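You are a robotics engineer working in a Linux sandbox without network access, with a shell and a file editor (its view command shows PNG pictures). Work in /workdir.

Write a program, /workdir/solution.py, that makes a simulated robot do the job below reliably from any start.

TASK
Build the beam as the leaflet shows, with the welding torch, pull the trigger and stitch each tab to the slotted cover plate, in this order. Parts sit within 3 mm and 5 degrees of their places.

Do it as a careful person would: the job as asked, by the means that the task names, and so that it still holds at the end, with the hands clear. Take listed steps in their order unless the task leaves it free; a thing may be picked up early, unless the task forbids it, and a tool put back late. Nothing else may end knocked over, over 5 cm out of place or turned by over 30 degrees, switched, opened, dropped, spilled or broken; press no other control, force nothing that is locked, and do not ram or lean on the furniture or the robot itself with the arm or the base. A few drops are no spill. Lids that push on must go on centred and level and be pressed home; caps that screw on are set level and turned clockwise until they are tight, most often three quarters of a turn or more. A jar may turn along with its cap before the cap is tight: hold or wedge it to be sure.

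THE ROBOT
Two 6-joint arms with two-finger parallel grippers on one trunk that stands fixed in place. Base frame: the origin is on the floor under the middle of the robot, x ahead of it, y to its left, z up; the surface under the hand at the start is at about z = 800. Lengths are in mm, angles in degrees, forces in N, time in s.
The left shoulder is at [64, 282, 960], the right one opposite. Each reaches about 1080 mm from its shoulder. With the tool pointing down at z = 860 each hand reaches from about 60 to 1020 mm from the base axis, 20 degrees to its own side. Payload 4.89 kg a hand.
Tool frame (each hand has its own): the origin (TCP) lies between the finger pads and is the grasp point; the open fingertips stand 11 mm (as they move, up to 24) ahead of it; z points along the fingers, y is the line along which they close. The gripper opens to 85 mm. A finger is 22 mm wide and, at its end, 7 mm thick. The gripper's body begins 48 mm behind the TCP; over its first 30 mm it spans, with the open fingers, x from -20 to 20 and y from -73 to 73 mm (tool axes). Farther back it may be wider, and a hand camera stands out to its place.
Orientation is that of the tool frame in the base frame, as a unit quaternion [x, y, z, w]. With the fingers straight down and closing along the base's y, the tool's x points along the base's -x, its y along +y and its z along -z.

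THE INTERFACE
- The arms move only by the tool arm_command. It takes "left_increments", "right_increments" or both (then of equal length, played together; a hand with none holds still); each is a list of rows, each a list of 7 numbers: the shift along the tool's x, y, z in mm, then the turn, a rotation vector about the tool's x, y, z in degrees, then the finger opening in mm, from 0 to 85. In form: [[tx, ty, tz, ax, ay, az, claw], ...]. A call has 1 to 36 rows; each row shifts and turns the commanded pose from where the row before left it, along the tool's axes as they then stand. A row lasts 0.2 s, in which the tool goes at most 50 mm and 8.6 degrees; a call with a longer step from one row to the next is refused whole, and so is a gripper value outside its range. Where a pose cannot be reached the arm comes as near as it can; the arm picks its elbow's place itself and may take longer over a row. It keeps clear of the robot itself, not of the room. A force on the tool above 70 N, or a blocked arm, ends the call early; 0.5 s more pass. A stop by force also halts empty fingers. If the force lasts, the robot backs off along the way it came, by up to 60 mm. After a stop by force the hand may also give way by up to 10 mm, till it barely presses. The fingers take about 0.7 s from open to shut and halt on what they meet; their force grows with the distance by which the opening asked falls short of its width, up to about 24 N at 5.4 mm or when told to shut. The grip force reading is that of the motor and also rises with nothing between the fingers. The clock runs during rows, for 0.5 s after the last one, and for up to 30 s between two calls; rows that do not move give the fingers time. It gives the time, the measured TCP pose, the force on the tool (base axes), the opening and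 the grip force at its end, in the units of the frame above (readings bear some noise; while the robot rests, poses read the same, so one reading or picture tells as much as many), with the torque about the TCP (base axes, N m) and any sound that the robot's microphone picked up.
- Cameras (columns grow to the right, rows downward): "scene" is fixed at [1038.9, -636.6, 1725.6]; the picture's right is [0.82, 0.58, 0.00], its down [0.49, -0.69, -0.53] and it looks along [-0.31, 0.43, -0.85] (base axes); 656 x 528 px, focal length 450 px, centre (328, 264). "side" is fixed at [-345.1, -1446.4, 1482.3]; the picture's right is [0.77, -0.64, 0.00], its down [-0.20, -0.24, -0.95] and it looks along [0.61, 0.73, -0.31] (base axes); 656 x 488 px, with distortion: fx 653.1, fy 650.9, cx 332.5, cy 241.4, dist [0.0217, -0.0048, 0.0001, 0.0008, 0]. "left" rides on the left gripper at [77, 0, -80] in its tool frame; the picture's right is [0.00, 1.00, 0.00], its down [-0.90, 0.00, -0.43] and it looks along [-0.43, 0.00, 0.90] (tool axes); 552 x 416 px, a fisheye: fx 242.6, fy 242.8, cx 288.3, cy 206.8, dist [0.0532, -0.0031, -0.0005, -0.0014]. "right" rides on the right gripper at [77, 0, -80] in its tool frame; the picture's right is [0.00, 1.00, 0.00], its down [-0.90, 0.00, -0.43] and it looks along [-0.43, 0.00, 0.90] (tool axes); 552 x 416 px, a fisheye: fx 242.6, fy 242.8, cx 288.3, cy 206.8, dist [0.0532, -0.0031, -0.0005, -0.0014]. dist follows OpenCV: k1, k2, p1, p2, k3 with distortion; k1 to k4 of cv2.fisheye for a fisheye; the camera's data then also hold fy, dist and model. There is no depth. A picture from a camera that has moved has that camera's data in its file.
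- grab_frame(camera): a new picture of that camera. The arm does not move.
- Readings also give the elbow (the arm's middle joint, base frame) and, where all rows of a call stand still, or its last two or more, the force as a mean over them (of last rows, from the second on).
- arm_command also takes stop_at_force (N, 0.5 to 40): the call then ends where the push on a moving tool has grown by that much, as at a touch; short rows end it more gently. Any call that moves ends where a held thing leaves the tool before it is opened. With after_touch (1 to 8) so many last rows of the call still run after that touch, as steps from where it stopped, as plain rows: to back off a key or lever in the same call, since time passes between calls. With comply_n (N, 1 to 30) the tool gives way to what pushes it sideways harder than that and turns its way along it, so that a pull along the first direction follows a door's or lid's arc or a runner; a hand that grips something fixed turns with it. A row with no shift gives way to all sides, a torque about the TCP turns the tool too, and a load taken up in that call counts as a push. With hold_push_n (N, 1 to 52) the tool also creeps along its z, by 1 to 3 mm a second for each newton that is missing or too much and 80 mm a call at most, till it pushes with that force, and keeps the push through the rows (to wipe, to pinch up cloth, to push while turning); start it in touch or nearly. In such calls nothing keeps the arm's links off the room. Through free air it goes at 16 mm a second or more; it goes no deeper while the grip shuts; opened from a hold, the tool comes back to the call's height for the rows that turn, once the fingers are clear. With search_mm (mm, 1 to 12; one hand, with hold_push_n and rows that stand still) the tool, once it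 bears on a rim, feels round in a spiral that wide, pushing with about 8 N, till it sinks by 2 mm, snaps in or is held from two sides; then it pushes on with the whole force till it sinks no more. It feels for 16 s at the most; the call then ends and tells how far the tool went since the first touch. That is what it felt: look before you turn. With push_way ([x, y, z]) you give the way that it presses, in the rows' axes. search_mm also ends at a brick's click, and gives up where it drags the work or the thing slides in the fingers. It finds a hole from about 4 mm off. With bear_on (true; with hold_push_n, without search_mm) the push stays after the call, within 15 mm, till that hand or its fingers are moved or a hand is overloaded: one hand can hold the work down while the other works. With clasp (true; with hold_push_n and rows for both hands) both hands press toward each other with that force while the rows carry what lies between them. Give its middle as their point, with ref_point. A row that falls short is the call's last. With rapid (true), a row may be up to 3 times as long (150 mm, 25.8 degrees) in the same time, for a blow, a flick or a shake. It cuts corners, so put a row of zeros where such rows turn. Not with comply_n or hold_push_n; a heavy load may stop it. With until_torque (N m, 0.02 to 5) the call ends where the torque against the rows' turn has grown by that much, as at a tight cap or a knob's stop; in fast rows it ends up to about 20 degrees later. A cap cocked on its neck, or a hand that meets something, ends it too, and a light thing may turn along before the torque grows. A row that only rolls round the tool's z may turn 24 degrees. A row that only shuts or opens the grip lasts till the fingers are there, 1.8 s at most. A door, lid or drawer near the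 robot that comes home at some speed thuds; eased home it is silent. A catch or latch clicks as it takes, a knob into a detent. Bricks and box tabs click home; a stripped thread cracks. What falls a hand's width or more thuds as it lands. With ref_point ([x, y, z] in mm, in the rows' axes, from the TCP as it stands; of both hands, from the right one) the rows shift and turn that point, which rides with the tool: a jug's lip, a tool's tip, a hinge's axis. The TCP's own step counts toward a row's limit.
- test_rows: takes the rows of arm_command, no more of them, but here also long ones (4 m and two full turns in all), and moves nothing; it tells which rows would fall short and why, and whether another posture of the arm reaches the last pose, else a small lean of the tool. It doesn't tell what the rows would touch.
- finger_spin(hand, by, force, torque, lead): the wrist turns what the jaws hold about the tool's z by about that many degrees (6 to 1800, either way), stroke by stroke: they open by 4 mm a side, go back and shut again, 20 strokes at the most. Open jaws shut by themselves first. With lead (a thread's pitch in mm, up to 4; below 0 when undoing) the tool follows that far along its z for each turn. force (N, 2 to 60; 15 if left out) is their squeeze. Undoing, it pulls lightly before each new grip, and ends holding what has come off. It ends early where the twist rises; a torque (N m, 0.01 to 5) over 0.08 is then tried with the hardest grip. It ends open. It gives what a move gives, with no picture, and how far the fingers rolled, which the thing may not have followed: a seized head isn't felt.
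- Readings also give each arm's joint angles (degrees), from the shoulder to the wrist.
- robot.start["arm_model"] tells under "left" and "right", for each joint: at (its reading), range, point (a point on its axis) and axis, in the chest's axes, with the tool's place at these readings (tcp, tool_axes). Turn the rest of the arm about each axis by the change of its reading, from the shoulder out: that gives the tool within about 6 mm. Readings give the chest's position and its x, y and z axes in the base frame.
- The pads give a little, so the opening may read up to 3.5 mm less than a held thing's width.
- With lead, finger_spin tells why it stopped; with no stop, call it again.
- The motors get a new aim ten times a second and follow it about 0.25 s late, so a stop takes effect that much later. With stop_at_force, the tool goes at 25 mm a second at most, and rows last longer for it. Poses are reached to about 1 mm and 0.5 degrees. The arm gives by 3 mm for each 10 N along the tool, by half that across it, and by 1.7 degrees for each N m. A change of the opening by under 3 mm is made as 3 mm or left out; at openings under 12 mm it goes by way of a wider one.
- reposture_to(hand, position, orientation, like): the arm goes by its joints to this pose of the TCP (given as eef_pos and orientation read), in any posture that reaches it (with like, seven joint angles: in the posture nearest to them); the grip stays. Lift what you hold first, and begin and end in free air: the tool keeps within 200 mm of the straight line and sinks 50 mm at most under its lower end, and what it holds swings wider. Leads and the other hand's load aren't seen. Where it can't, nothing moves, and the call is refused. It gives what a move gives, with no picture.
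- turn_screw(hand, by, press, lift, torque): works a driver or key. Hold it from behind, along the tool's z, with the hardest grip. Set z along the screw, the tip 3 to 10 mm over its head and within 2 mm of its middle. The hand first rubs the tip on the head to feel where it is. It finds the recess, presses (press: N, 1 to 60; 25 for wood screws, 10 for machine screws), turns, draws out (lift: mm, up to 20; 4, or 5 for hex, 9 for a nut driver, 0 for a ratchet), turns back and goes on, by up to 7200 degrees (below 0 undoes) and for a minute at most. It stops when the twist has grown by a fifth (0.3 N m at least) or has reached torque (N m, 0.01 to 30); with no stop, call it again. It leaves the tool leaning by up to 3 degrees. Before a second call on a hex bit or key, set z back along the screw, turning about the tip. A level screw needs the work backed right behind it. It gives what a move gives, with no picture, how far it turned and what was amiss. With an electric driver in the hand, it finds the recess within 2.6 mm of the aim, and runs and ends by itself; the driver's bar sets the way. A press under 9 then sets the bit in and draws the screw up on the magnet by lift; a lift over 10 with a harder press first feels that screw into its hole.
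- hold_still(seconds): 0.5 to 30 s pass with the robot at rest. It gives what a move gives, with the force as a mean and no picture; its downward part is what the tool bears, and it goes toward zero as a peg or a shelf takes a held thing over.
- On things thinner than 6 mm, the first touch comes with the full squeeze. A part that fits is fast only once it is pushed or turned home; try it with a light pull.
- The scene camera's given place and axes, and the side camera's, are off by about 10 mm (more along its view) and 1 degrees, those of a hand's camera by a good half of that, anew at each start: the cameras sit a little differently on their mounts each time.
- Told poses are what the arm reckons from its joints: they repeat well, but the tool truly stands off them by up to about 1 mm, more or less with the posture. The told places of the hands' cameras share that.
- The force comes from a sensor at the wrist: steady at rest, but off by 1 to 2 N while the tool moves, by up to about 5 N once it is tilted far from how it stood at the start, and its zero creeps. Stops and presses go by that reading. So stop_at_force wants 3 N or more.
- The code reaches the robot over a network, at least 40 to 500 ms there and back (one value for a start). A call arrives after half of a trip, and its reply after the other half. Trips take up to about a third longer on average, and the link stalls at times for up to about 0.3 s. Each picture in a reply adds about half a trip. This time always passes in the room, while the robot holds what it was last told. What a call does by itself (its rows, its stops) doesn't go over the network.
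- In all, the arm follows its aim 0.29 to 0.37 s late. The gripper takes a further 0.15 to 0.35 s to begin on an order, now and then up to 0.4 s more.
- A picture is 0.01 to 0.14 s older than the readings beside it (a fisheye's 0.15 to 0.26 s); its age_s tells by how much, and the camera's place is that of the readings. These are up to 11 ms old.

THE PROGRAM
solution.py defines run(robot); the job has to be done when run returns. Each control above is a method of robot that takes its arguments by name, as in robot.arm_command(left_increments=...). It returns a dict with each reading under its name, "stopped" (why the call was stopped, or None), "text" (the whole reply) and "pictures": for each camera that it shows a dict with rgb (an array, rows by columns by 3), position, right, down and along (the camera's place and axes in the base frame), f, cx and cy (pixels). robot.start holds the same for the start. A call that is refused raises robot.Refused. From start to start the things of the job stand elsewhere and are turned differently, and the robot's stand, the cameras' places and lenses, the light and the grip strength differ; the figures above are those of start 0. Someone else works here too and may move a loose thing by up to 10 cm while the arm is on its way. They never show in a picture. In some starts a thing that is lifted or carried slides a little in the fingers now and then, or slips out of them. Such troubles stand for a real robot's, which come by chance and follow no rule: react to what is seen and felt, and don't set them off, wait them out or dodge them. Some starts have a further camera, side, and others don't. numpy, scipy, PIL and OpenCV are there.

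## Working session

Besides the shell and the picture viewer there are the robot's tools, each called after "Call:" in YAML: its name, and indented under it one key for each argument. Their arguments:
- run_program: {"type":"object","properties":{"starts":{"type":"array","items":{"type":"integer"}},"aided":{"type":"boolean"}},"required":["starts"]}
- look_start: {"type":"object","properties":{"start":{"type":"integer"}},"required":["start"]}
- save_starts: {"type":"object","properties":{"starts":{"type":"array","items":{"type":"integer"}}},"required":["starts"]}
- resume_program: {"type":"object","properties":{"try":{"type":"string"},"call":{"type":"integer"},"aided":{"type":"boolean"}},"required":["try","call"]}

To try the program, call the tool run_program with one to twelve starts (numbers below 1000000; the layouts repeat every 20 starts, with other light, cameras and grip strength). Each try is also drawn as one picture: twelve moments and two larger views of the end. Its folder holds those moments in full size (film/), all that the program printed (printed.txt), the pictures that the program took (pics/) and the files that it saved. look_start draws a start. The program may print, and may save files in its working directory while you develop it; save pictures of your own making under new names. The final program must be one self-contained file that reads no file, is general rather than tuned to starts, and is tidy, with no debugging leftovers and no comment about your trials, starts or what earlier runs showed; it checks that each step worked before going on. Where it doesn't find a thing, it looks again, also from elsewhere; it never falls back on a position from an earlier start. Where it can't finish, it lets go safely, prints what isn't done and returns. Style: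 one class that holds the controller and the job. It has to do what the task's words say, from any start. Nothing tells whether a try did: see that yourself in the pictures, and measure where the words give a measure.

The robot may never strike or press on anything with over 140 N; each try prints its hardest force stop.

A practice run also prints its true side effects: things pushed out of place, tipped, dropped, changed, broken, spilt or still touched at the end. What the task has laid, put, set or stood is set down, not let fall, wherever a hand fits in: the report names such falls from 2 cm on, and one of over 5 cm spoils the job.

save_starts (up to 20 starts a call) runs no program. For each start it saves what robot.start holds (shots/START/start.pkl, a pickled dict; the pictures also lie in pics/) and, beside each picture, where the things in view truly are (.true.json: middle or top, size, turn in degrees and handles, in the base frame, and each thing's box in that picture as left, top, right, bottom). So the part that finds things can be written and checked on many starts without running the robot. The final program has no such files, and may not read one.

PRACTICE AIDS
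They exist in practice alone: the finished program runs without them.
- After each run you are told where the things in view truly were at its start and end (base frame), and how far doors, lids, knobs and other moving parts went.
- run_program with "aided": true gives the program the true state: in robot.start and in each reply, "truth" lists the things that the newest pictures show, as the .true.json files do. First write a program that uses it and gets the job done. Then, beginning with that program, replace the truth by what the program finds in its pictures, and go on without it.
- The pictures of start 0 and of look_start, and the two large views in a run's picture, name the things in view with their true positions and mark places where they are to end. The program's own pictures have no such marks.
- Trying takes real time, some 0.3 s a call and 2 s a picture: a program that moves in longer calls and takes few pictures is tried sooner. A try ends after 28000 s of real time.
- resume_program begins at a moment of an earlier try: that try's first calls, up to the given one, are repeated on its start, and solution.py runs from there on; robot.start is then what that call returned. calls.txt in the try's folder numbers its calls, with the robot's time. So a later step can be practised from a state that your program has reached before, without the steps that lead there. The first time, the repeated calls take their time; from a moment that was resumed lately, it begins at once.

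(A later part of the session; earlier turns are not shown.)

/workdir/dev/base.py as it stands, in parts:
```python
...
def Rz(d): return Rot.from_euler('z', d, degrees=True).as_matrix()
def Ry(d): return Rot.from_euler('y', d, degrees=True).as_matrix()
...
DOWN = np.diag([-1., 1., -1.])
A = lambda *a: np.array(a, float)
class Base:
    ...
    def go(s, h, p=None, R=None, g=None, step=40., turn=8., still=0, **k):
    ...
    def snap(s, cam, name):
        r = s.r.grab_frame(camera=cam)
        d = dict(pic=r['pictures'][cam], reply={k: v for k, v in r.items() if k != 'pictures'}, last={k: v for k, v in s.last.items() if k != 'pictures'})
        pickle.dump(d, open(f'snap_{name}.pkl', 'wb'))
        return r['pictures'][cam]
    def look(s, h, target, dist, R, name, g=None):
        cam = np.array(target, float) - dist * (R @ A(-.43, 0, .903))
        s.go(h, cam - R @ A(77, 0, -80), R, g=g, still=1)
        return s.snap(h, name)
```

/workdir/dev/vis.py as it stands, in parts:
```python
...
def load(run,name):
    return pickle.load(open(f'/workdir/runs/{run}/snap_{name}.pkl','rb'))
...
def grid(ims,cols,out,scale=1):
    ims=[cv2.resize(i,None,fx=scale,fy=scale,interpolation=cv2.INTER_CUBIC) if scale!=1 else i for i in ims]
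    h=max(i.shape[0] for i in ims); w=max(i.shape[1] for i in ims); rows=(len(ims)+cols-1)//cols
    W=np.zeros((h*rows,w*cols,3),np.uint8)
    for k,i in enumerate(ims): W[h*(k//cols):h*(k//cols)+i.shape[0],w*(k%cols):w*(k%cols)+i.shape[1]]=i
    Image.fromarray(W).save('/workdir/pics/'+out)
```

View /workdir/pics/a.png

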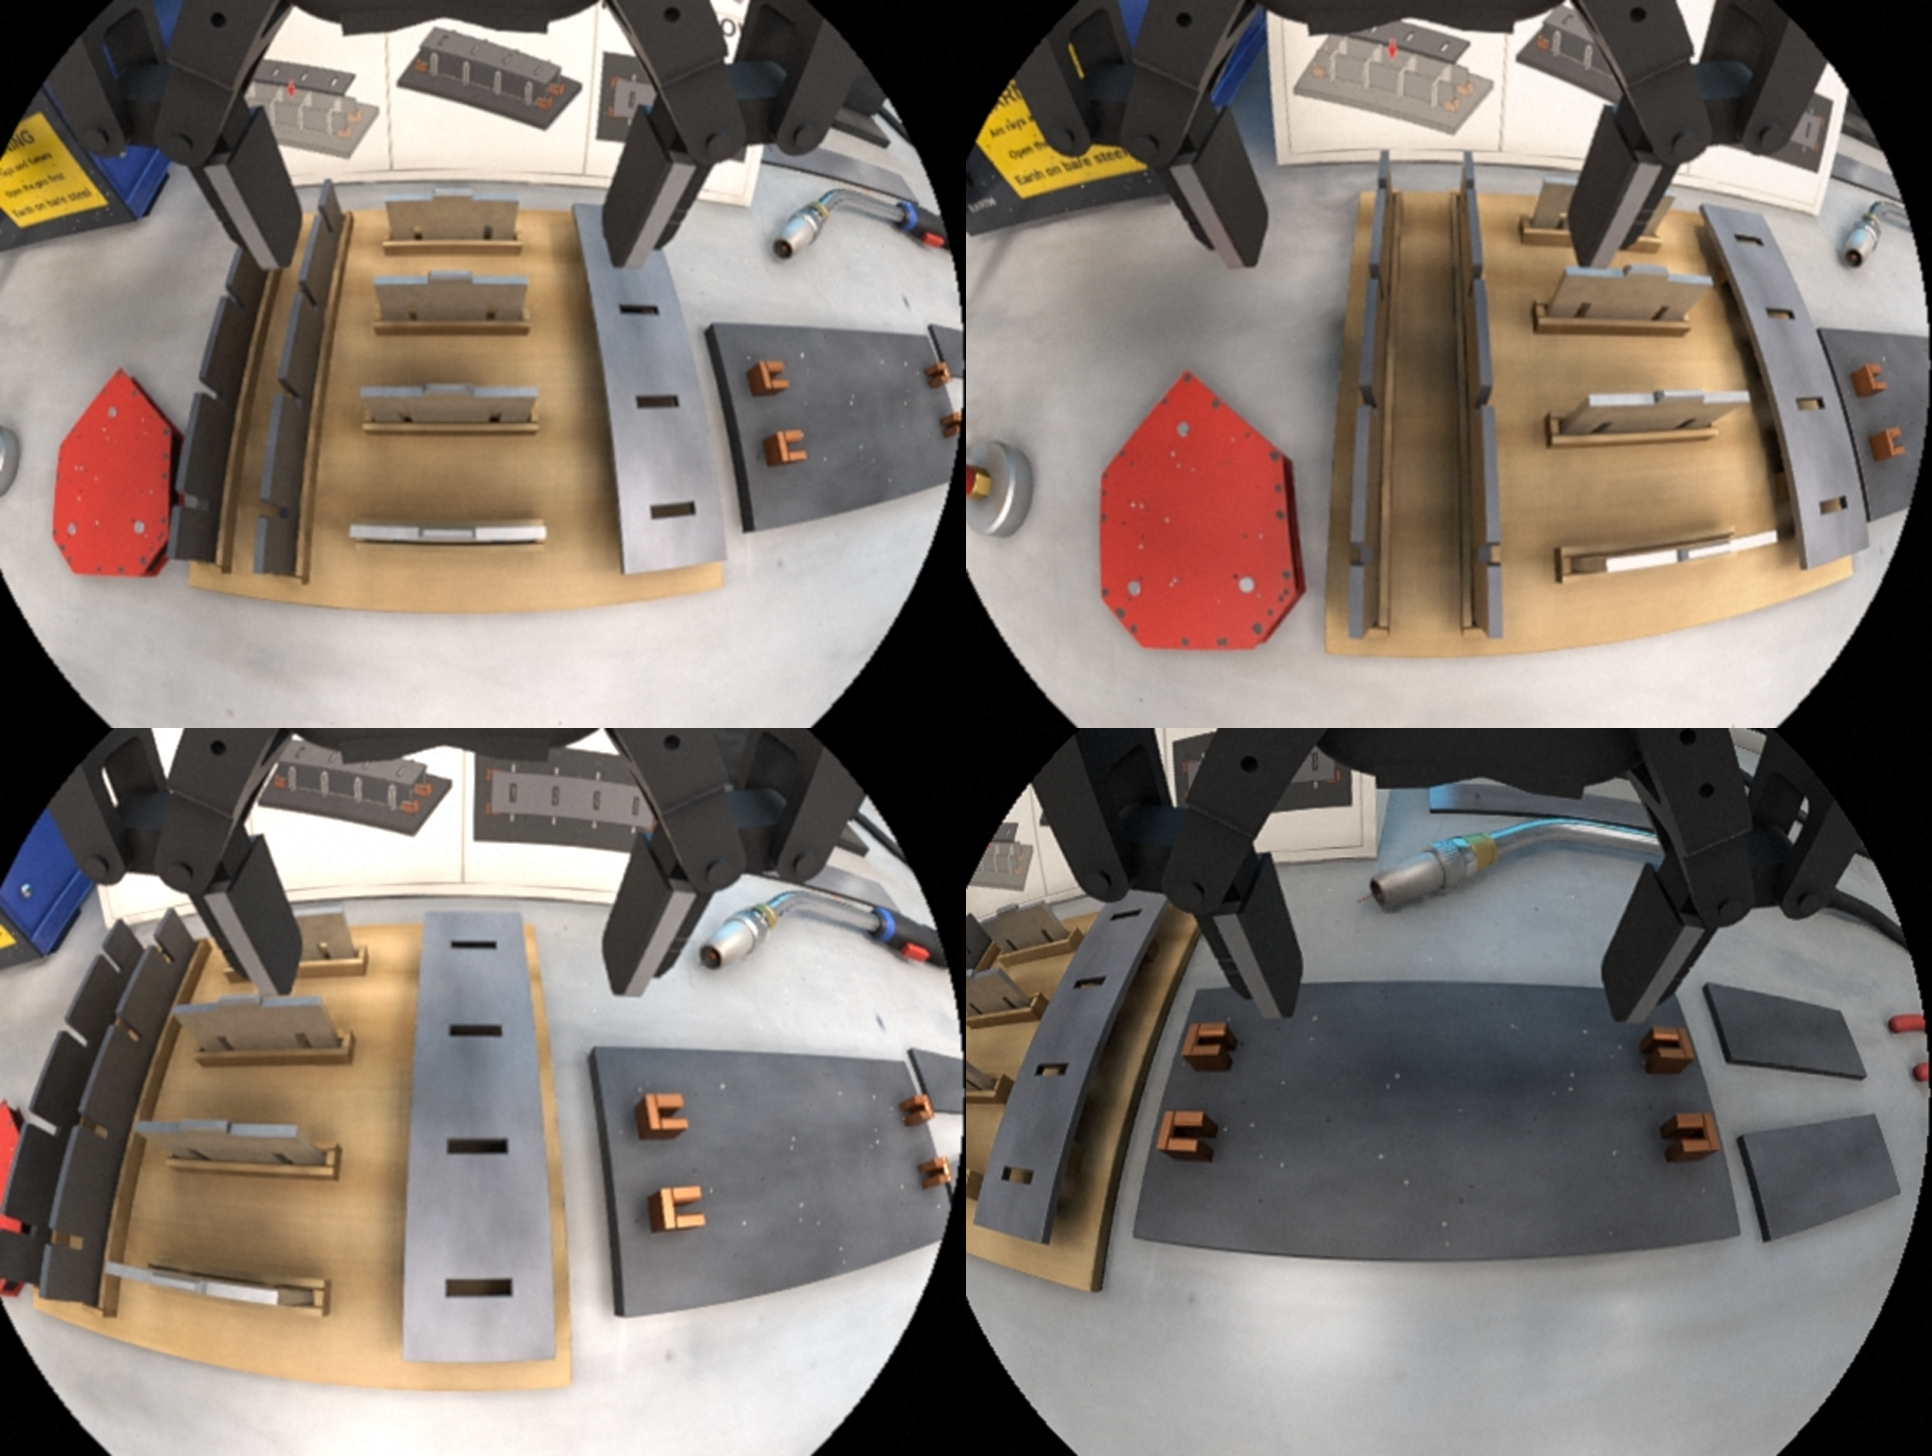

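View /workdir/pics/b.png

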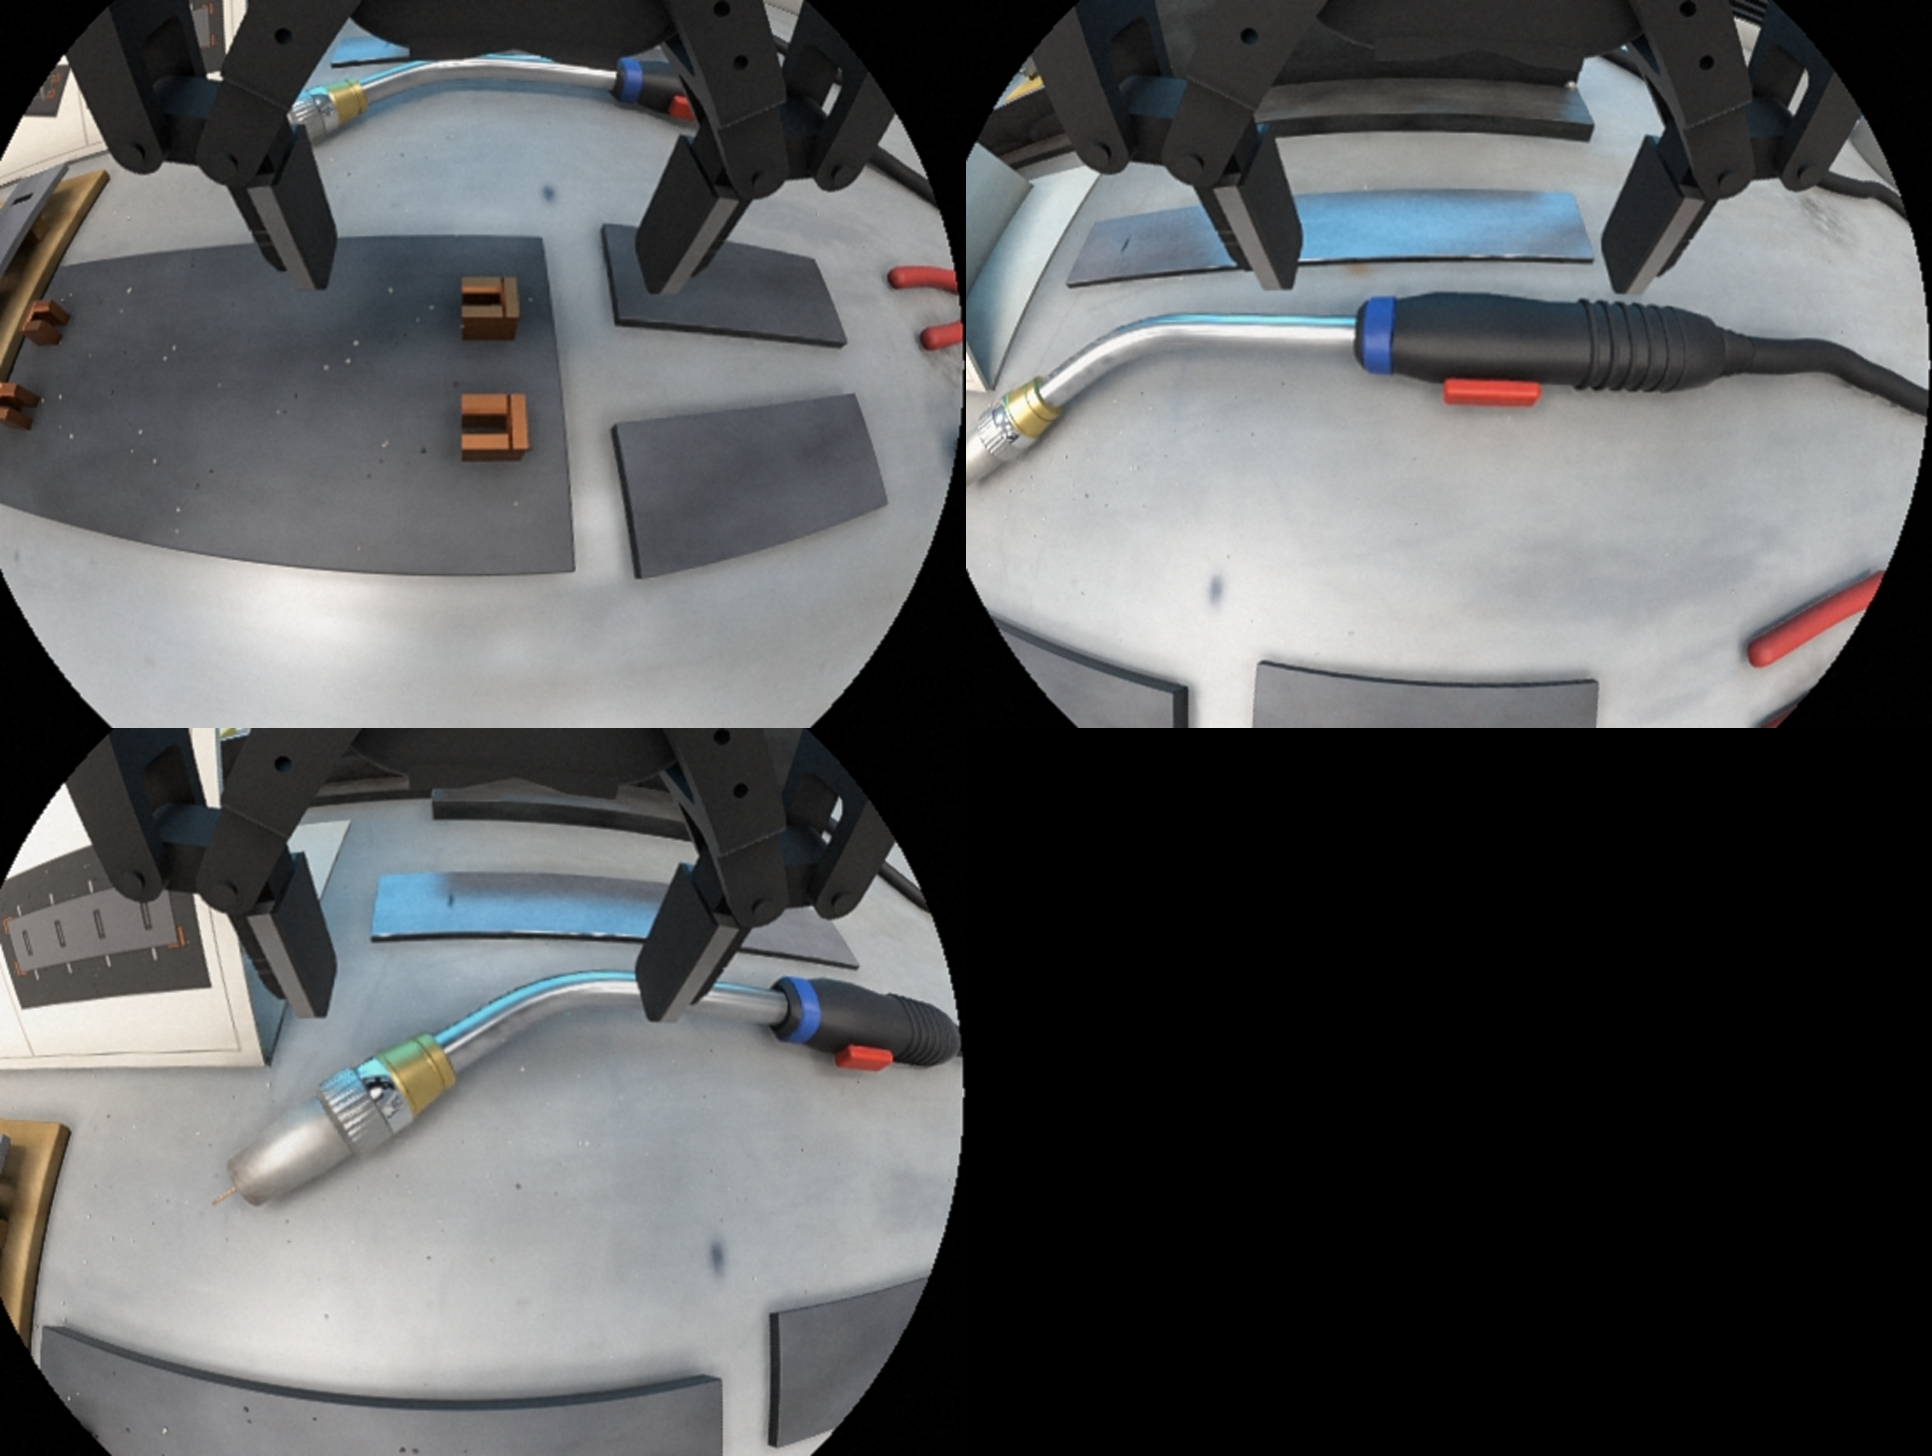

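```bash
cd /workdir; cat > dev/e2.py <<'EOF'
def run(robot):
    b = Base(robot)
    def rep(tag):
        r = b.last
        tr = [t for t in r.get('truth', []) if 'torch' in t['name'] or 'nozzle' in t['name']]
        print(tag, r['right_grip_width'], r['right_finger_force'], r['right_force'], r['right_torque'], [(t['name'], t['centre'], t.get('now'), t.get('yaw'), t.get('tilt')) for t in tr], [l for l in r['text'].split('\n') if not l.startswith(('left', 'right', 'chest', 'time'))])
    R = Rz(87.7) @ DOWN
    b.go('right', A(828, -417, 900), R, g=70, still=2)
    b.snap('right', 't0')
    b.go('right', A(828, -417, 826), R, step=20, still=2); rep('down')
    for g in [52, 48, 45, 42, 39, 36, 33, 30, 0]:
        b.go('right', g=g, still=3)
        b.snap('right', f'g{g}')
        b.last = robot.hold_still(seconds=0.5); rep(f'g{g}')
    b.go('right', g=60, still=3); rep('open')
    b.go('right', A(832, -461, 826), R, step=20, still=2); rep('down')
    b.go('right', g=0, still=5); rep('shut')
    for z in [835, 860, 900, 960]:
        b.go('right', A(832, -461, z), R, step=10, still=3)
        b.snap('scene', f'z{z}')
        b.last = robot.hold_still(seconds=0.5); rep(f'z{z}')
    b.snap('side', 's')
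    b.snap('right', 'r')
EOF
cat dev/base.py dev/e2.py > solution.py
```

```text
(no output)
```

Call:
run_program:
  starts: [0]
  aided: true

```text
start 0: the program ran to its end; ended at 58 s after 47 calls; force stops 0; side effects: none; picture: runs/003_start0/film.png
truly, at the start (base frame, mm): long notched rail middle [665.0, 197.0, 829.0], turned 0.0 degrees; long notched rail middle [665.0, 157.0, 829.0], turned 0.0 degrees; short cross rib middle [584.0, 87.0, 831.0], turned -90.0 degrees; short cross rib middle [638.0, 87.0, 831.0], turned -90.0 degrees; short cross rib middle [692.0, 87.0, 831.0], turned -90.0 degrees; short cross rib middle [746.0, 87.0, 831.0], turned -90.0 degrees; slotted cover plate middle [665.0, -9.0, 827.0], turned 0.0 degrees; welding torch middle [795.0, -341.0, 814.0], turned -144.0 degrees; trigger mode dial middle [780.0, 395.0, 1068.0], turned to 0.0 degrees (shut 0.0, open 70.0); current dial middle [780.0, 515.0, 1068.0], turned to 100.0 degrees (shut 0.0, open 200.0); welding magnet middle [605.0, 276.0, 808.0], turned 10.0 degrees; steel test coupon middle [600.0, -385.0, 803.0], turned -86.0 degrees; magnetic earth clamp middle [595.0, 415.0, 831.0], turned -90.0 degrees; welder power switch middle [780.0, 530.0, 985.0], turned to 90.0 degrees (shut 0.0, open 90.0); beam jig middle [635.0, -185.0, 813.0], turned -90.0 degrees; steel test coupon middle [682.0, -393.0, 803.0], turned -94.0 degrees
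truly, at the end (base frame, mm): long notched rail middle [665.0, 197.0, 829.0], turned 0.0 degrees; long notched rail middle [665.0, 157.0, 829.0], turned 0.0 degrees; short cross rib middle [584.0, 87.0, 831.0], turned -90.0 degrees; short cross rib middle [638.0, 87.0, 831.0], turned -90.0 degrees; short cross rib middle [692.0, 87.0, 831.0], turned -90.0 degrees; short cross rib middle [746.0, 87.0, 831.0], turned -90.0 degrees; slotted cover plate middle [665.0, -9.0, 827.0], turned 0.0 degrees; welding torch middle [795.0, -341.0, 963.0], turned -144.0 degrees; torch trigger middle [811.0, -417.0, 953.0], slid to -0.0 (shut 0.0, open 4.0); trigger mode dial middle [780.0, 395.0, 1068.0], turned to 0.0 degrees (shut 0.0, open 70.0); flat steel plate middle [908.0, -329.0, 803.0], turned -88.0 degrees; steel test coupon middle [682.0, -393.0, 803.0], turned -94.0 degrees; current dial middle [780.0, 515.0, 1068.0], turned to 100.0 degrees (shut 0.0, open 200.0); pliers middle [683.0, -612.0, 808.0], turned -82.0 degrees; welding magnet middle [605.0, 276.0, 808.0], turned 10.0 degrees; magnetic earth clamp middle [595.0, 415.0, 831.0], turned -90.0 degrees
truly, parts that move: trigger mode dial turns from 0 (shut) to 70 (open) degrees: 0 at the start, 0 to 0 on the way, 0 at the end; current dial turns from 0 (shut) to 200 (open) degrees: 100 at the start, 100 to 100 on the way, 100 at the end; welder power switch turns from 0 (shut) to 90 (open) degrees: 90 at the start, 90 to 90 on the way, 90 at the end; torch trigger slides from 0 (shut) to 4 (open) mm: -0 at the start, -0 to 4 on the way, -0 at the end
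e, None)] []
go right [ 828.9 -416.7  825.6] err [0. 0. 0.] [0. 0. 0.] F [0.5, 0.4, 3.2] w 39.2 t 31.1
g30 39.2 23.1 [0.5, 0.2, 3.3] [-0.09, 0.01, 0.0] [('welding torch', [792.0, -341.0, 814.0], None, -144.0, 91), ('torch trigger', [812.0, -417.0, 815.0], 4.0, None, None)] []
go right [ 828.9 -416.7  825.6] err [0. 0. 0.] [0. 0. 0.] F [0.5, 0.3, 3.1] w 39.2 t 34.4
g0 39.2 22.9 [0.6, 0.3, 3.7] [-0.07, 0.04, 0.02] [('welding torch', [792.0, -341.0, 814.0], None, -144.0, 91), ('torch trigger', [812.0, -417.0, 815.0], 4.0, None, None)] []
go right [ 828.9 -416.7  825.6] err [-0.4 -0.1 -0.7] [0. 0. 0.] F [0.4, -0.1, -0.2] w 59.9 t 38.0
open 59.9 0.0 [0.4, -0.1, -0.2] [0.01, 0.07, -0.01] [('welding torch', [793.0, -341.0, 814.0], None, -144.0, 91), ('torch trigger', [810.0, -417.0, 815.0], -0.0, None, None)] []
go right [ 832. -461.  826.] err [-0.3 -0.2  0. ] [ 0.25  0.24 -0.21] F [0.2, 1.1, 0.2] w 59.9 t 39.9
down 59.9 0.2 [0.2, 1.1, 0.2] [-0.16, 0.06, -0.02] [('welding torch', [793.0, -341.0, 814.0], None, -144.0, 91), ('torch trigger', [810.0, -417.0, 815.0], -0.0, None, None)] []
go right [ 831.7 -461.2  826. ] err [0.1 0.3 0. ] [-0.08  0.08  0.25] F [0.3, 0.5, 0.1] w 35.6 t 42.5
shut 35.6 24.1 [0.3, 0.5, 0.1] [-0.1, 0.06, 0.03] [('welding torch', [794.0, -341.0, 814.0], None, -144.0, 91), ('torch trigger', [810.0, -417.0, 815.0], -0.0, None, None)] []
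go right [ 832. -461.  835.] err [ 0.3  0.  -0.7] [-0.09 -0.24 -0.45] F [0.0, -0.6, -7.7] w 35.6 t 44.2
z835 35.6 24.1 [0.1, -0.4, -7.3] [-0.2, -0.07, 0.02] [('welding torch', [796.0, -340.0, 819.0], None, -144.0, 92), ('torch trigger', [812.0, -417.0, 822.0], -0.0, None, None)] []
go right [ 832. -461.  860.] err [-0.1 -0.5 -0.1] [0.41 0.07 0.19] F [0.0, 0.0, -7.9] w 35.6 t 47.8
z860 35.6 23.6 [0.0, 0.1, -8.0] [-0.1, -0.08, -0.02] [('welding torch', [794.0, -341.0, 846.0], None, -144.0, 92), ('torch trigger', [811.0, -417.0, 848.0], -0.0, None, None)] []
go right [ 832. -461.  900.] err [-0.2  0.4  0.2] [-0.32  0.17 -0.21] F [0.5, 0.0, -7.9] w 35.6 t 51.9
z900 35.6 23.6 [0.3, 0.0, -7.8] [0.07, -0.03, 0.04] [('welding torch', [795.0, -340.0, 889.0], None, -144.0, 91), ('torch trigger', [811.0, -416.0, 889.0], -0.0, None, None)] []
go right [ 832. -461.  960.] err [-0.1  0.1  0.3] [ 0.16 -0.17  0.36] F [0.7, -0.4, -9.1] w 35.6 t 56.1
z960 35.6 23.2 [0.8, -0.4, -8.9] [0.14, 0.11, -0.03] [('welding torch', [795.0, -341.0, 963.0], None, -144.0, 85), ('torch trigger', [811.0, -417.0, 953.0], -0.0, None, None)] []
```

```bash
cd /workdir; grep -v '^go' runs/003_start0/printed.txt | head -12
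```

```text
down 70.3 0.0 [0.1, 0.3, 0.1] [-0.04, 0.02, 0.0] [('welding torch', [795.0, -341.0, 814.0], None, -144.0, 91), ('torch trigger', [811.0, -417.0, 815.0], -0.0, None, None)] []
g52 52.4 0.1 [0.5, 0.2, 0.1] [-0.01, 0.08, 0.0] [('welding torch', [795.0, -341.0, 814.0], None, -144.0, 91), ('torch trigger', [811.0, -417.0, 815.0], -0.0, None, None)] []
g48 48.4 0.0 [0.3, 0.0, 0.3] [0.01, 0.05, 0.01] [('welding torch', [795.0, -341.0, 814.0], None, -144.0, 91), ('torch trigger', [811.0, -417.0, 815.0], -0.0, None, None)] []
g45 45.6 0.2 [0.8, 0.5, 0.6] [-0.07, 0.02, 0.01] [('welding torch', [795.0, -341.0, 814.0], None, -144.0, 91), ('torch trigger', [811.0, -417.0, 815.0], -0.0, None, None)] []
g42 42.0 3.4 [2.0, -1.4, 0.7] [-0.06, -0.02, 0.02] [('welding torch', [794.0, -340.0, 814.0], None, -144.0, 91), ('torch trigger', [811.0, -417.0, 815.0], 1.6, None, None)] []
STOP stopped in row 4 (right hand): the held thing left the tool; the commanded pose is now the measured one
g39 39.5 4.1 [1.6, 1.9, 0.3] [-0.14, -0.01, -0.02] [('welding torch', [792.0, -341.0, 814.0], None, -144.0, 91), ('torch trigger', [812.0, -417.0, 815.0], 3.7, None, None)] []
g36 39.5 13.8 [1.8, -1.3, 2.7] [-0.01, -0.01, 0.01] [('welding torch', [792.0, -341.0, 814.0], None, -144.0, 91), ('torch trigger', [812.0, -417.0, 815.0], 4.0, None, None)] []
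g33 39.2 23.5 [0.5, 0.2, 3.1] [-0.12, 0.02, 0.0] [('welding torch', [792.0, -341.0, 814.0], None, -144.0, 91), ('torch trigger', [812.0, -417.0, 815.0], 4.0, None, None)] []
g30 39.2 23.1 [0.5, 0.2, 3.3] [-0.09, 0.01, 0.0] [('welding torch', [792.0, -341.0, 814.0], None, -144.0, 91), ('torch trigger', [812.0, -417.0, 815.0], 4.0, None, None)] []
g0 39.2 22.9 [0.6, 0.3, 3.7] [-0.07, 0.04, 0.02] [('welding torch', [792.0, -341.0, 814.0], None, -144.0, 91), ('torch trigger', [812.0, -417.0, 815.0], 4.0, None, None)] []
open 59.9 0.0 [0.4, -0.1, -0.2] [0.01, 0.07, -0.01] [('welding torch', [793.0, -341.0, 814.0], None, -144.0, 91), ('torch trigger', [810.0, -417.0, 815.0], -0.0, None, None)] []
```

View /workdir/runs/003_start0/film.png

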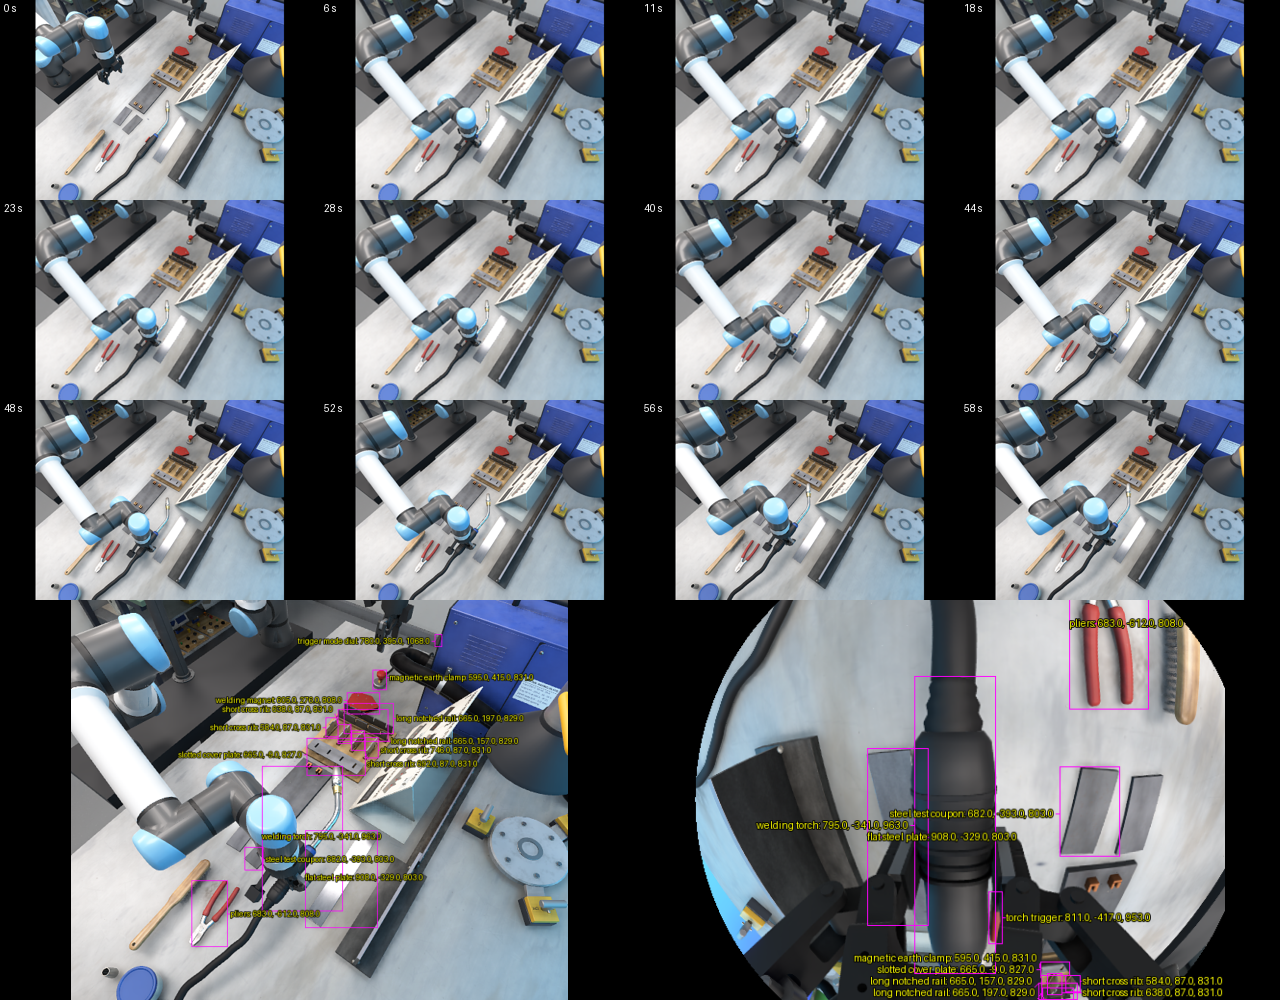

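```bash
cd /workdir; cat > dev/e3.py <<'EOF'
def run(robot):
    b = Base(robot)
    J = A(635, -185, 810); B = A(665, 85, 830)
    b.go('left', A(500, 350, 1100), DOWN)
    for i, (yaw, tilt, d) in enumerate([(0, 0, 200), (0, 25, 200), (45, 25, 200), (90, 25, 200), (90, 0, 170), (-45, 10, 200), (-90, 25, 200), (-90, 0, 170)]):
        b.look('right', J, d, Rz(yaw) @ Ry(tilt) @ DOWN, f'rj{i}')
    b.look('right', J + A(0, 100, 10), 135, Ry(25) @ DOWN, 'rf0')
    b.look('right', J + A(0, -100, 10), 135, Ry(25) @ DOWN, 'rf1')
    b.go('right', A(500, -350, 1050), DOWN)
    for i, (yaw, tilt, d) in enumerate([(0, 0, 220), (0, 25, 220), (-45, 10, 220), (-90, 25, 220), (-90, 0, 200), (45, 10, 220)]):
        b.look('left', B, d, Rz(yaw) @ Ry(tilt) @ DOWN, f'lb{i}')
    b.look('left', A(665, -9, 830), 150, Ry(25) @ DOWN, 'lc0')
    b.look('left', A(665, 177, 850), 150, Ry(25) @ DOWN, 'lr0')
    # rib in hand
    R = Rz(-90) @ DOWN
    b.go('left', A(584, 87, 920), R, g=25, still=2)
    b.go('left', A(584, 87, 860), R, step=15, still=2)
    b.snap('left', 'ribpre')
    b.go('left', g=0, still=5)
    b.go('left', A(584, 87, 900), R, step=10, still=2)
    b.snap('left', 'ribhand')
    b.go('left', A(560, 0, 1000), DOWN, still=2)
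    b.snap('left', 'ribhand2')
    b.go('right', A(560, -300, 1000), Rz(90) @ Ry(-50) @ DOWN)
    b.look('right', A(560, 0, 978), 150, Rz(90) @ Ry(-55) @ DOWN, 'ribside')
    b.go('right', A(500, -350, 1050), DOWN)
    b.go('left', A(584, 87, 900), R, still=2)
    b.go('left', A(584, 87, 859), R, step=5, still=2, stop_at_force=5)
    b.go('left', g=25, still=3)
    b.go('left', A(584, 87, 920), R)
    b.go('left', A(665, 157, 920), DOWN, still=2)
    b.go('left', A(665, 157, 855), DOWN, step=15, still=2)
    b.go('left', g=0, still=5)
    b.go('left', A(665, 157, 920), DOWN, step=10, still=2)
    b.snap('left', 'railhand')
    b.go('left', A(560, 0, 1000), DOWN, still=2)
    b.snap('left', 'railhand2')
    b.go('right', A(560, -300, 1000), Rz(90) @ Ry(-50) @ DOWN)
    b.look('right', A(560, 0, 978), 170, Rz(90) @ Ry(-55) @ DOWN, 'railside')
    print(b.last['text'])
EOF
cat dev/base.py dev/e3.py > solution.py
```

```text
(no output)
```

Call:
run_program:
  starts: [0]
  aided: true

```text
start 0: the program ran to its end; ended at 110 s after 64 calls; force stops 0; side effects: beam rail is still touched; picture: runs/004_start0/film.png
truly, at the start (base frame, mm): long notched rail middle [665.0, 197.0, 829.0], turned 0.0 degrees; long notched rail middle [665.0, 157.0, 829.0], turned 0.0 degrees; short cross rib middle [584.0, 87.0, 831.0], turned -90.0 degrees; short cross rib middle [638.0, 87.0, 831.0], turned -90.0 degrees; short cross rib middle [692.0, 87.0, 831.0], turned -90.0 degrees; short cross rib middle [746.0, 87.0, 831.0], turned -90.0 degrees; slotted cover plate middle [665.0, -9.0, 827.0], turned 0.0 degrees; welding torch middle [795.0, -341.0, 814.0], turned -144.0 degrees; trigger mode dial middle [780.0, 395.0, 1068.0], turned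 to 0.0 degrees (shut 0.0, open 70.0); current dial middle [780.0, 515.0, 1068.0], turned to 100.0 degrees (shut 0.0, open 200.0); welding magnet middle [605.0, 276.0, 808.0], turned 10.0 degrees; steel test coupon middle [600.0, -385.0, 803.0], turned -86.0 degrees; magnetic earth clamp middle [595.0, 415.0, 831.0], turned -90.0 degrees; welder power switch middle [780.0, 530.0, 985.0], turned to 90.0 degrees (shut 0.0, open 90.0); beam jig middle [635.0, -185.0, 813.0], turned -90.0 degrees; steel test coupon middle [682.0, -393.0, 803.0], turned -94.0 degrees
truly, at the end (base frame, mm): long notched rail middle [665.0, 197.0, 829.0], turned 0.0 degrees; long notched rail middle [560.0, -1.0, 974.0], turned 0.0 degrees; short cross rib middle [583.0, 87.0, 831.0], turned -90.0 degrees; short cross rib middle [638.0, 87.0, 831.0], turned -90.0 degrees; short cross rib middle [692.0, 87.0, 831.0], turned -90.0 degrees; short cross rib middle [746.0, 87.0, 831.0], turned -90.0 degrees; slotted cover plate middle [665.0, -9.0, 827.0], turned 0.0 degrees; welding torch middle [795.0, -341.0, 814.0], turned -144.0 degrees; beam parts board middle [665.0, 85.0, 812.0], turned -90.0 degrees; beam jig middle [635.0, -185.0, 813.0], turned -90.0 degrees; gas nozzle middle [770.0, -167.0, 813.0], turned -144.0 degrees; welding magnet middle [605.0, 276.0, 808.0], turned 10.0 degrees; leaflet middle [908.0, 62.0, 933.0], turned -91.0 degrees; steel test coupon middle [600.0, -385.0, 803.0], turned -86.0 degrees; steel test coupon middle [682.0, -393.0, 803.0], turned -94.0 degrees; magnetic earth clamp middle [595.0, 415.0, 831.0], turned -90.0 degrees
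truly, parts that move: trigger mode dial turns from 0 (shut) to 70 (open) degrees: 0 at the start, 0 to 0 on the way, 0 at the end; current dial turns from 0 (shut) to 200 (open) degrees: 100 at the start, 100 to 100 on the way, 100 at the end; welder power switch turns from 0 (shut) to 90 (open) degrees: 90 at the start, 90 to 90 on the way, 90 at the end; torch trigger slides from 0 (shut) to 4 (open) mm: -0 at the start, -0 to -0 on the way, -0 at the end
 [0.1, -0.3, -1.4] w 3.9 t 64.7
go left [ 560.    0. 1000.] err [-0.6  0.8 -0.4] [-0.23  0.11 -0.34] F [0.5, -0.2, -0.7] w 3.9 t 68.7
go right [ 560. -300. 1000.] err [0.3 0.  0.4] [-0.13 -0.07  0.15] F [-0.2, 1.5, -1.9] w 85.1 t 72.4
go right [ 560.   -38.3 1020. ] err [-0.9   0.05  1.16] [ 0.02 -0.    0.18] F [-0.3, 1.2, -2.7] w 85.1 t 74.9
go right [ 500. -350. 1050.] err [-0.8  0.3 -0.4] [ 0.11  0.   -0.11] F [0.4, 0.3, -0.7] w 85.1 t 78.7
go left [584.  87. 900.] err [0.  0.8 0. ] [-0.    0.16  0.16] F [0.4, -0.2, -0.5] w 3.9 t 82.3
STOP stopped in row 11 (left hand): the force on the tool changed by as much as was asked; the commanded pose now lies on the row's line, as far along as the tool got
go left [584.  87. 859.] err [-0.1 -0.2  1.7] [-0.    0.16  0.32] F [0.3, -0.1, 0.9] w 3.9 t 85.2
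go left [583.9  86.8 860.7] err [0. 0. 0.] [0. 0. 0.] F [0.5, -0.4, 0.1] w 24.9 t 87.4
go left [584.  87. 920.] err [-0.4 -0.2  0.3] [-0.08 -0.08 -0.32] F [0.3, 0.1, 0.0] w 24.9 t 88.6
go left [665. 157. 920.] err [-0.2  0.1 -0.1] [0.11 0.23 0.34] F [0.1, -0.4, 0.2] w 24.9 t 92.2
go left [665. 157. 855.] err [0.7 0.3 0.4] [ 0.   -0.34 -0.23] F [0.2, -0.4, 0.4] w 24.9 t 94.5
go left [665.7 157.3 855.4] err [ 0.  -0.2  0.1] [-0.11  0.    0.11] F [0.0, -1.1, 0.2] w 3.9 t 97.5
go left [665. 157. 920.] err [-0.3  0.8 -0.3] [ 0.34  0.   -0.23] F [0.0, -0.5, -2.3] w 3.9 t 100.1
go left [ 560.    0. 1000.] err [ 0.6 -1.   0.8] [-0.34  0.11  0.34] F [0.1, -0.1, -1.9] w 3.9 t 102.9
go right [ 560. -300. 1000.] err [0.2 0.2 0.6] [ 0.12 -0.04 -0.11] F [-0.7, 0.9, -2.6] w 85.1 t 106.9
go right [ 560.   -58.  1023.4] err [-1.1  -0.22 -1.06] [-0.28 -0.07  0.14] F [-0.1, 0.8, -3.0] w 85.1 t 109.3
time_s: 109.3
left_eef_pos: [560.7, -0.9, 1000.7]
left_orientation: [-0.003, 1.0, -0.003, -0.001]
left_force: [0.3, 0.1, -2.2]
left_torque: [-0.03, 0.03, -0.01]
left_grip_width: 3.9
left_finger_force: 20.7
left_joint angles: [28.1, 22.6, 0.0, 83.7, 106.3, 89.7, 28.5]
left_elbow: [200.9, 337.1, 1351.8]
right_eef_pos: [558.9, -58.2, 1022.3]
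right_orientation: [0.629, -0.627, -0.325, -0.325]
right_force: [-0.1, 0.8, -3.0]
right_torque: [0.28, 0.07, 0.06]
right_grip_width: 85.1
right_finger_force: 0.2
right_joint angles: [3.4, 11.6, 0.0, 112.9, 129.2, 35.5, -84.4]
right_elbow: [144.9, -408.2, 1376.0]
right joints allow a turn about the tool's z of: [260.0, -90.0]
chest position: [0.0, -0.1, 959.9]
chest axes: [[1.0, 0.0001, 0.0], [-0.0001, 1.0, 0.0001], [0.0, -0.0001, 1.0]]
stops so far: 1
```

```bash
cd /workdir/dev; grep -n "STOP\|go" ../runs/004_start0/printed.txt | head -24 | cut -c1-130; python3 -c "
from vis import *
r='004_start0'
grid([load(r,n)['pic']['rgb'][::-1,::-1].copy() for n in ['ribpre','ribhand2','ribside','railhand','railside','lc0']],3,'a.png',1.2)
import glob
fs=sorted(glob.glob('../runs/004_start0/film/*.png'))
a=np.array(Image.open(fs[0]).convert('RGB')); b=np.array(Image.open(fs[-1]).convert('RGB'))
print(a.shape)
grid([a[80:340,330:600],b[80:340,330:600],cv2.absdiff(a,b)[80:340,330:600]],3,'b.png',1.5)
"
```

```text
1:go left [ 500.  350. 1100.] err [ 0.7  0.1 -0.9] [-0.11 -0.23  0.  ] F [0.5, 0.3, 0.1] w 85.1 t 1.6
2:go right [ 626.  -185.   910.6] err [-0.2 -0.1 -0.3] [0. 0. 0.] F [-0.1, 0.2, 0.5] w 85.1 t 3.9
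3:go right [ 669.4 -185.   905. ] err [-0.26 -0.3   0.32] [ 0.14 -0.18  0.09] F [1.1, 0.5, -0.5] w 85.1 t 6.0
4:go right [ 659.3 -160.7  905. ] err [ 0.5  -0.4   0.32] [-0.1   0.08 -0.17] F [1.5, -0.2, 0.7] w 85.1 t 8.6
5:go right [ 635.  -150.6  905. ] err [-0.3   0.54  0.22] [ 0.17 -0.02 -0.08] F [1.0, -0.2, 2.1] w 85.1 t 11.2
6:go right [ 635.  -181.1  883.5] err [ 0.7  -0.2   0.29] [-0.24 -0.08  0.16] F [0.2, 0.8, 0.1] w 85.1 t 13.3
7:go right [ 641.1 -191.1  910.6] err [ 0.11 -0.01 -0.63] [-0.07  0.2   0.18] F [0.4, 0.0, -0.7] w 85.1 t 18.1
8:go right [ 635.  -219.4  905. ] err [-0.3  -0.24  0.02] [-0.17 -0.11 -0.27] F [-0.2, 0.9, -1.4] w 85.1 t 20.7
9:go right [ 635.  -188.9  883.5] err [-0.2   0.7   0.59] [ 0.16 -0.16  0.4 ] F [0.5, 0.8, 0.1] w 85.1 t 22.8
10:go right [669.9 -85.  850. ] err [ 1.02 -1.    0.23] [ 0.11  0.07 -0.02] F [1.0, -0.2, -0.1] w 85.1 t 26.6
11:go right [ 669.9 -285.   850. ] err [-1.58 -0.3  -0.37] [ 0.09  0.07 -0.14] F [1.4, 1.0, 0.1] w 85.1 t 29.1
12:go right [ 500. -350. 1050.] err [ 0.7  1.4 -0.3] [-0.11 -0.11 -0.23] F [0.8, -0.1, -0.9] w 85.1 t 31.7
13:go left [647.4  85.  948.7] err [-1.4   0.1  -0.16] [0. 0. 0.] F [0.3, -0.1, 0.2] w 85.1 t 34.6
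14:go left [699.2  85.  945. ] err [0.8  0.1  0.62] [-0.11  0.07  0.02] F [-0.6, -0.1, -0.1] w 85.1 t 36.8
15:go left [667.3  82.7 949.9] err [-0.11 -0.19 -0.51] [ 0.29 -0.06 -0.12] F [0.2, -0.1, 0.1] w 85.1 t 39.3
16:go left [665.   50.8 945. ] err [0.3  0.3  0.62] [-0.09  0.34  0.32] F [0.1, -0.5, 0.7] w 85.1 t 42.0
17:go left [665.   94.  930.6] err [ 0.2 -0.2  0.3] [-0.32 -0.49 -0.4 ] F [0.7, -0.4, 0.0] w 85.1 t 44.2
18:go left [667.3  87.3 949.9] err [-0.01  0.49 -0.61] [0.4  0.35 0.05] F [0.1, -0.2, -0.6] w 85.1 t 48.9
19:go left [699.8  -9.  875. ] err [0.04 0.1  0.63] [-0.4  -0.04  0.32] F [-0.2, 0.3, -0.4] w 85.1 t 51.5
20:STOP stopped in row 6 (left hand): the arm was blocked; the commanded pose is now the measured one
21:go left [699.8 177.  895. ] err [  0.34 -13.1   -1.07] [-0.02 -0.04 -0.11] F [-0.3, -0.5, -0.5] w 85.1 t 53.9
22:go left [584.  87. 920.] err [-0.7  0.5 -0.6] [ 0.16  0.   -0.  ] F [0.7, -0.4, 0.2] w 24.9 t 57.8
23:go left [584.  87. 860.] err [0.5 0.  0.4] [-0.24 -0.08 -0.  ] F [0.4, -0.2, 0.1] w 24.9 t 59.8
24:go left [584.5  87.  860.4] err [-0.1  0.   0.2] [0. 0. 0.] F [0.0, -0.2, 0.4] w 3.9 t 62.6
(400, 640, 3)
```

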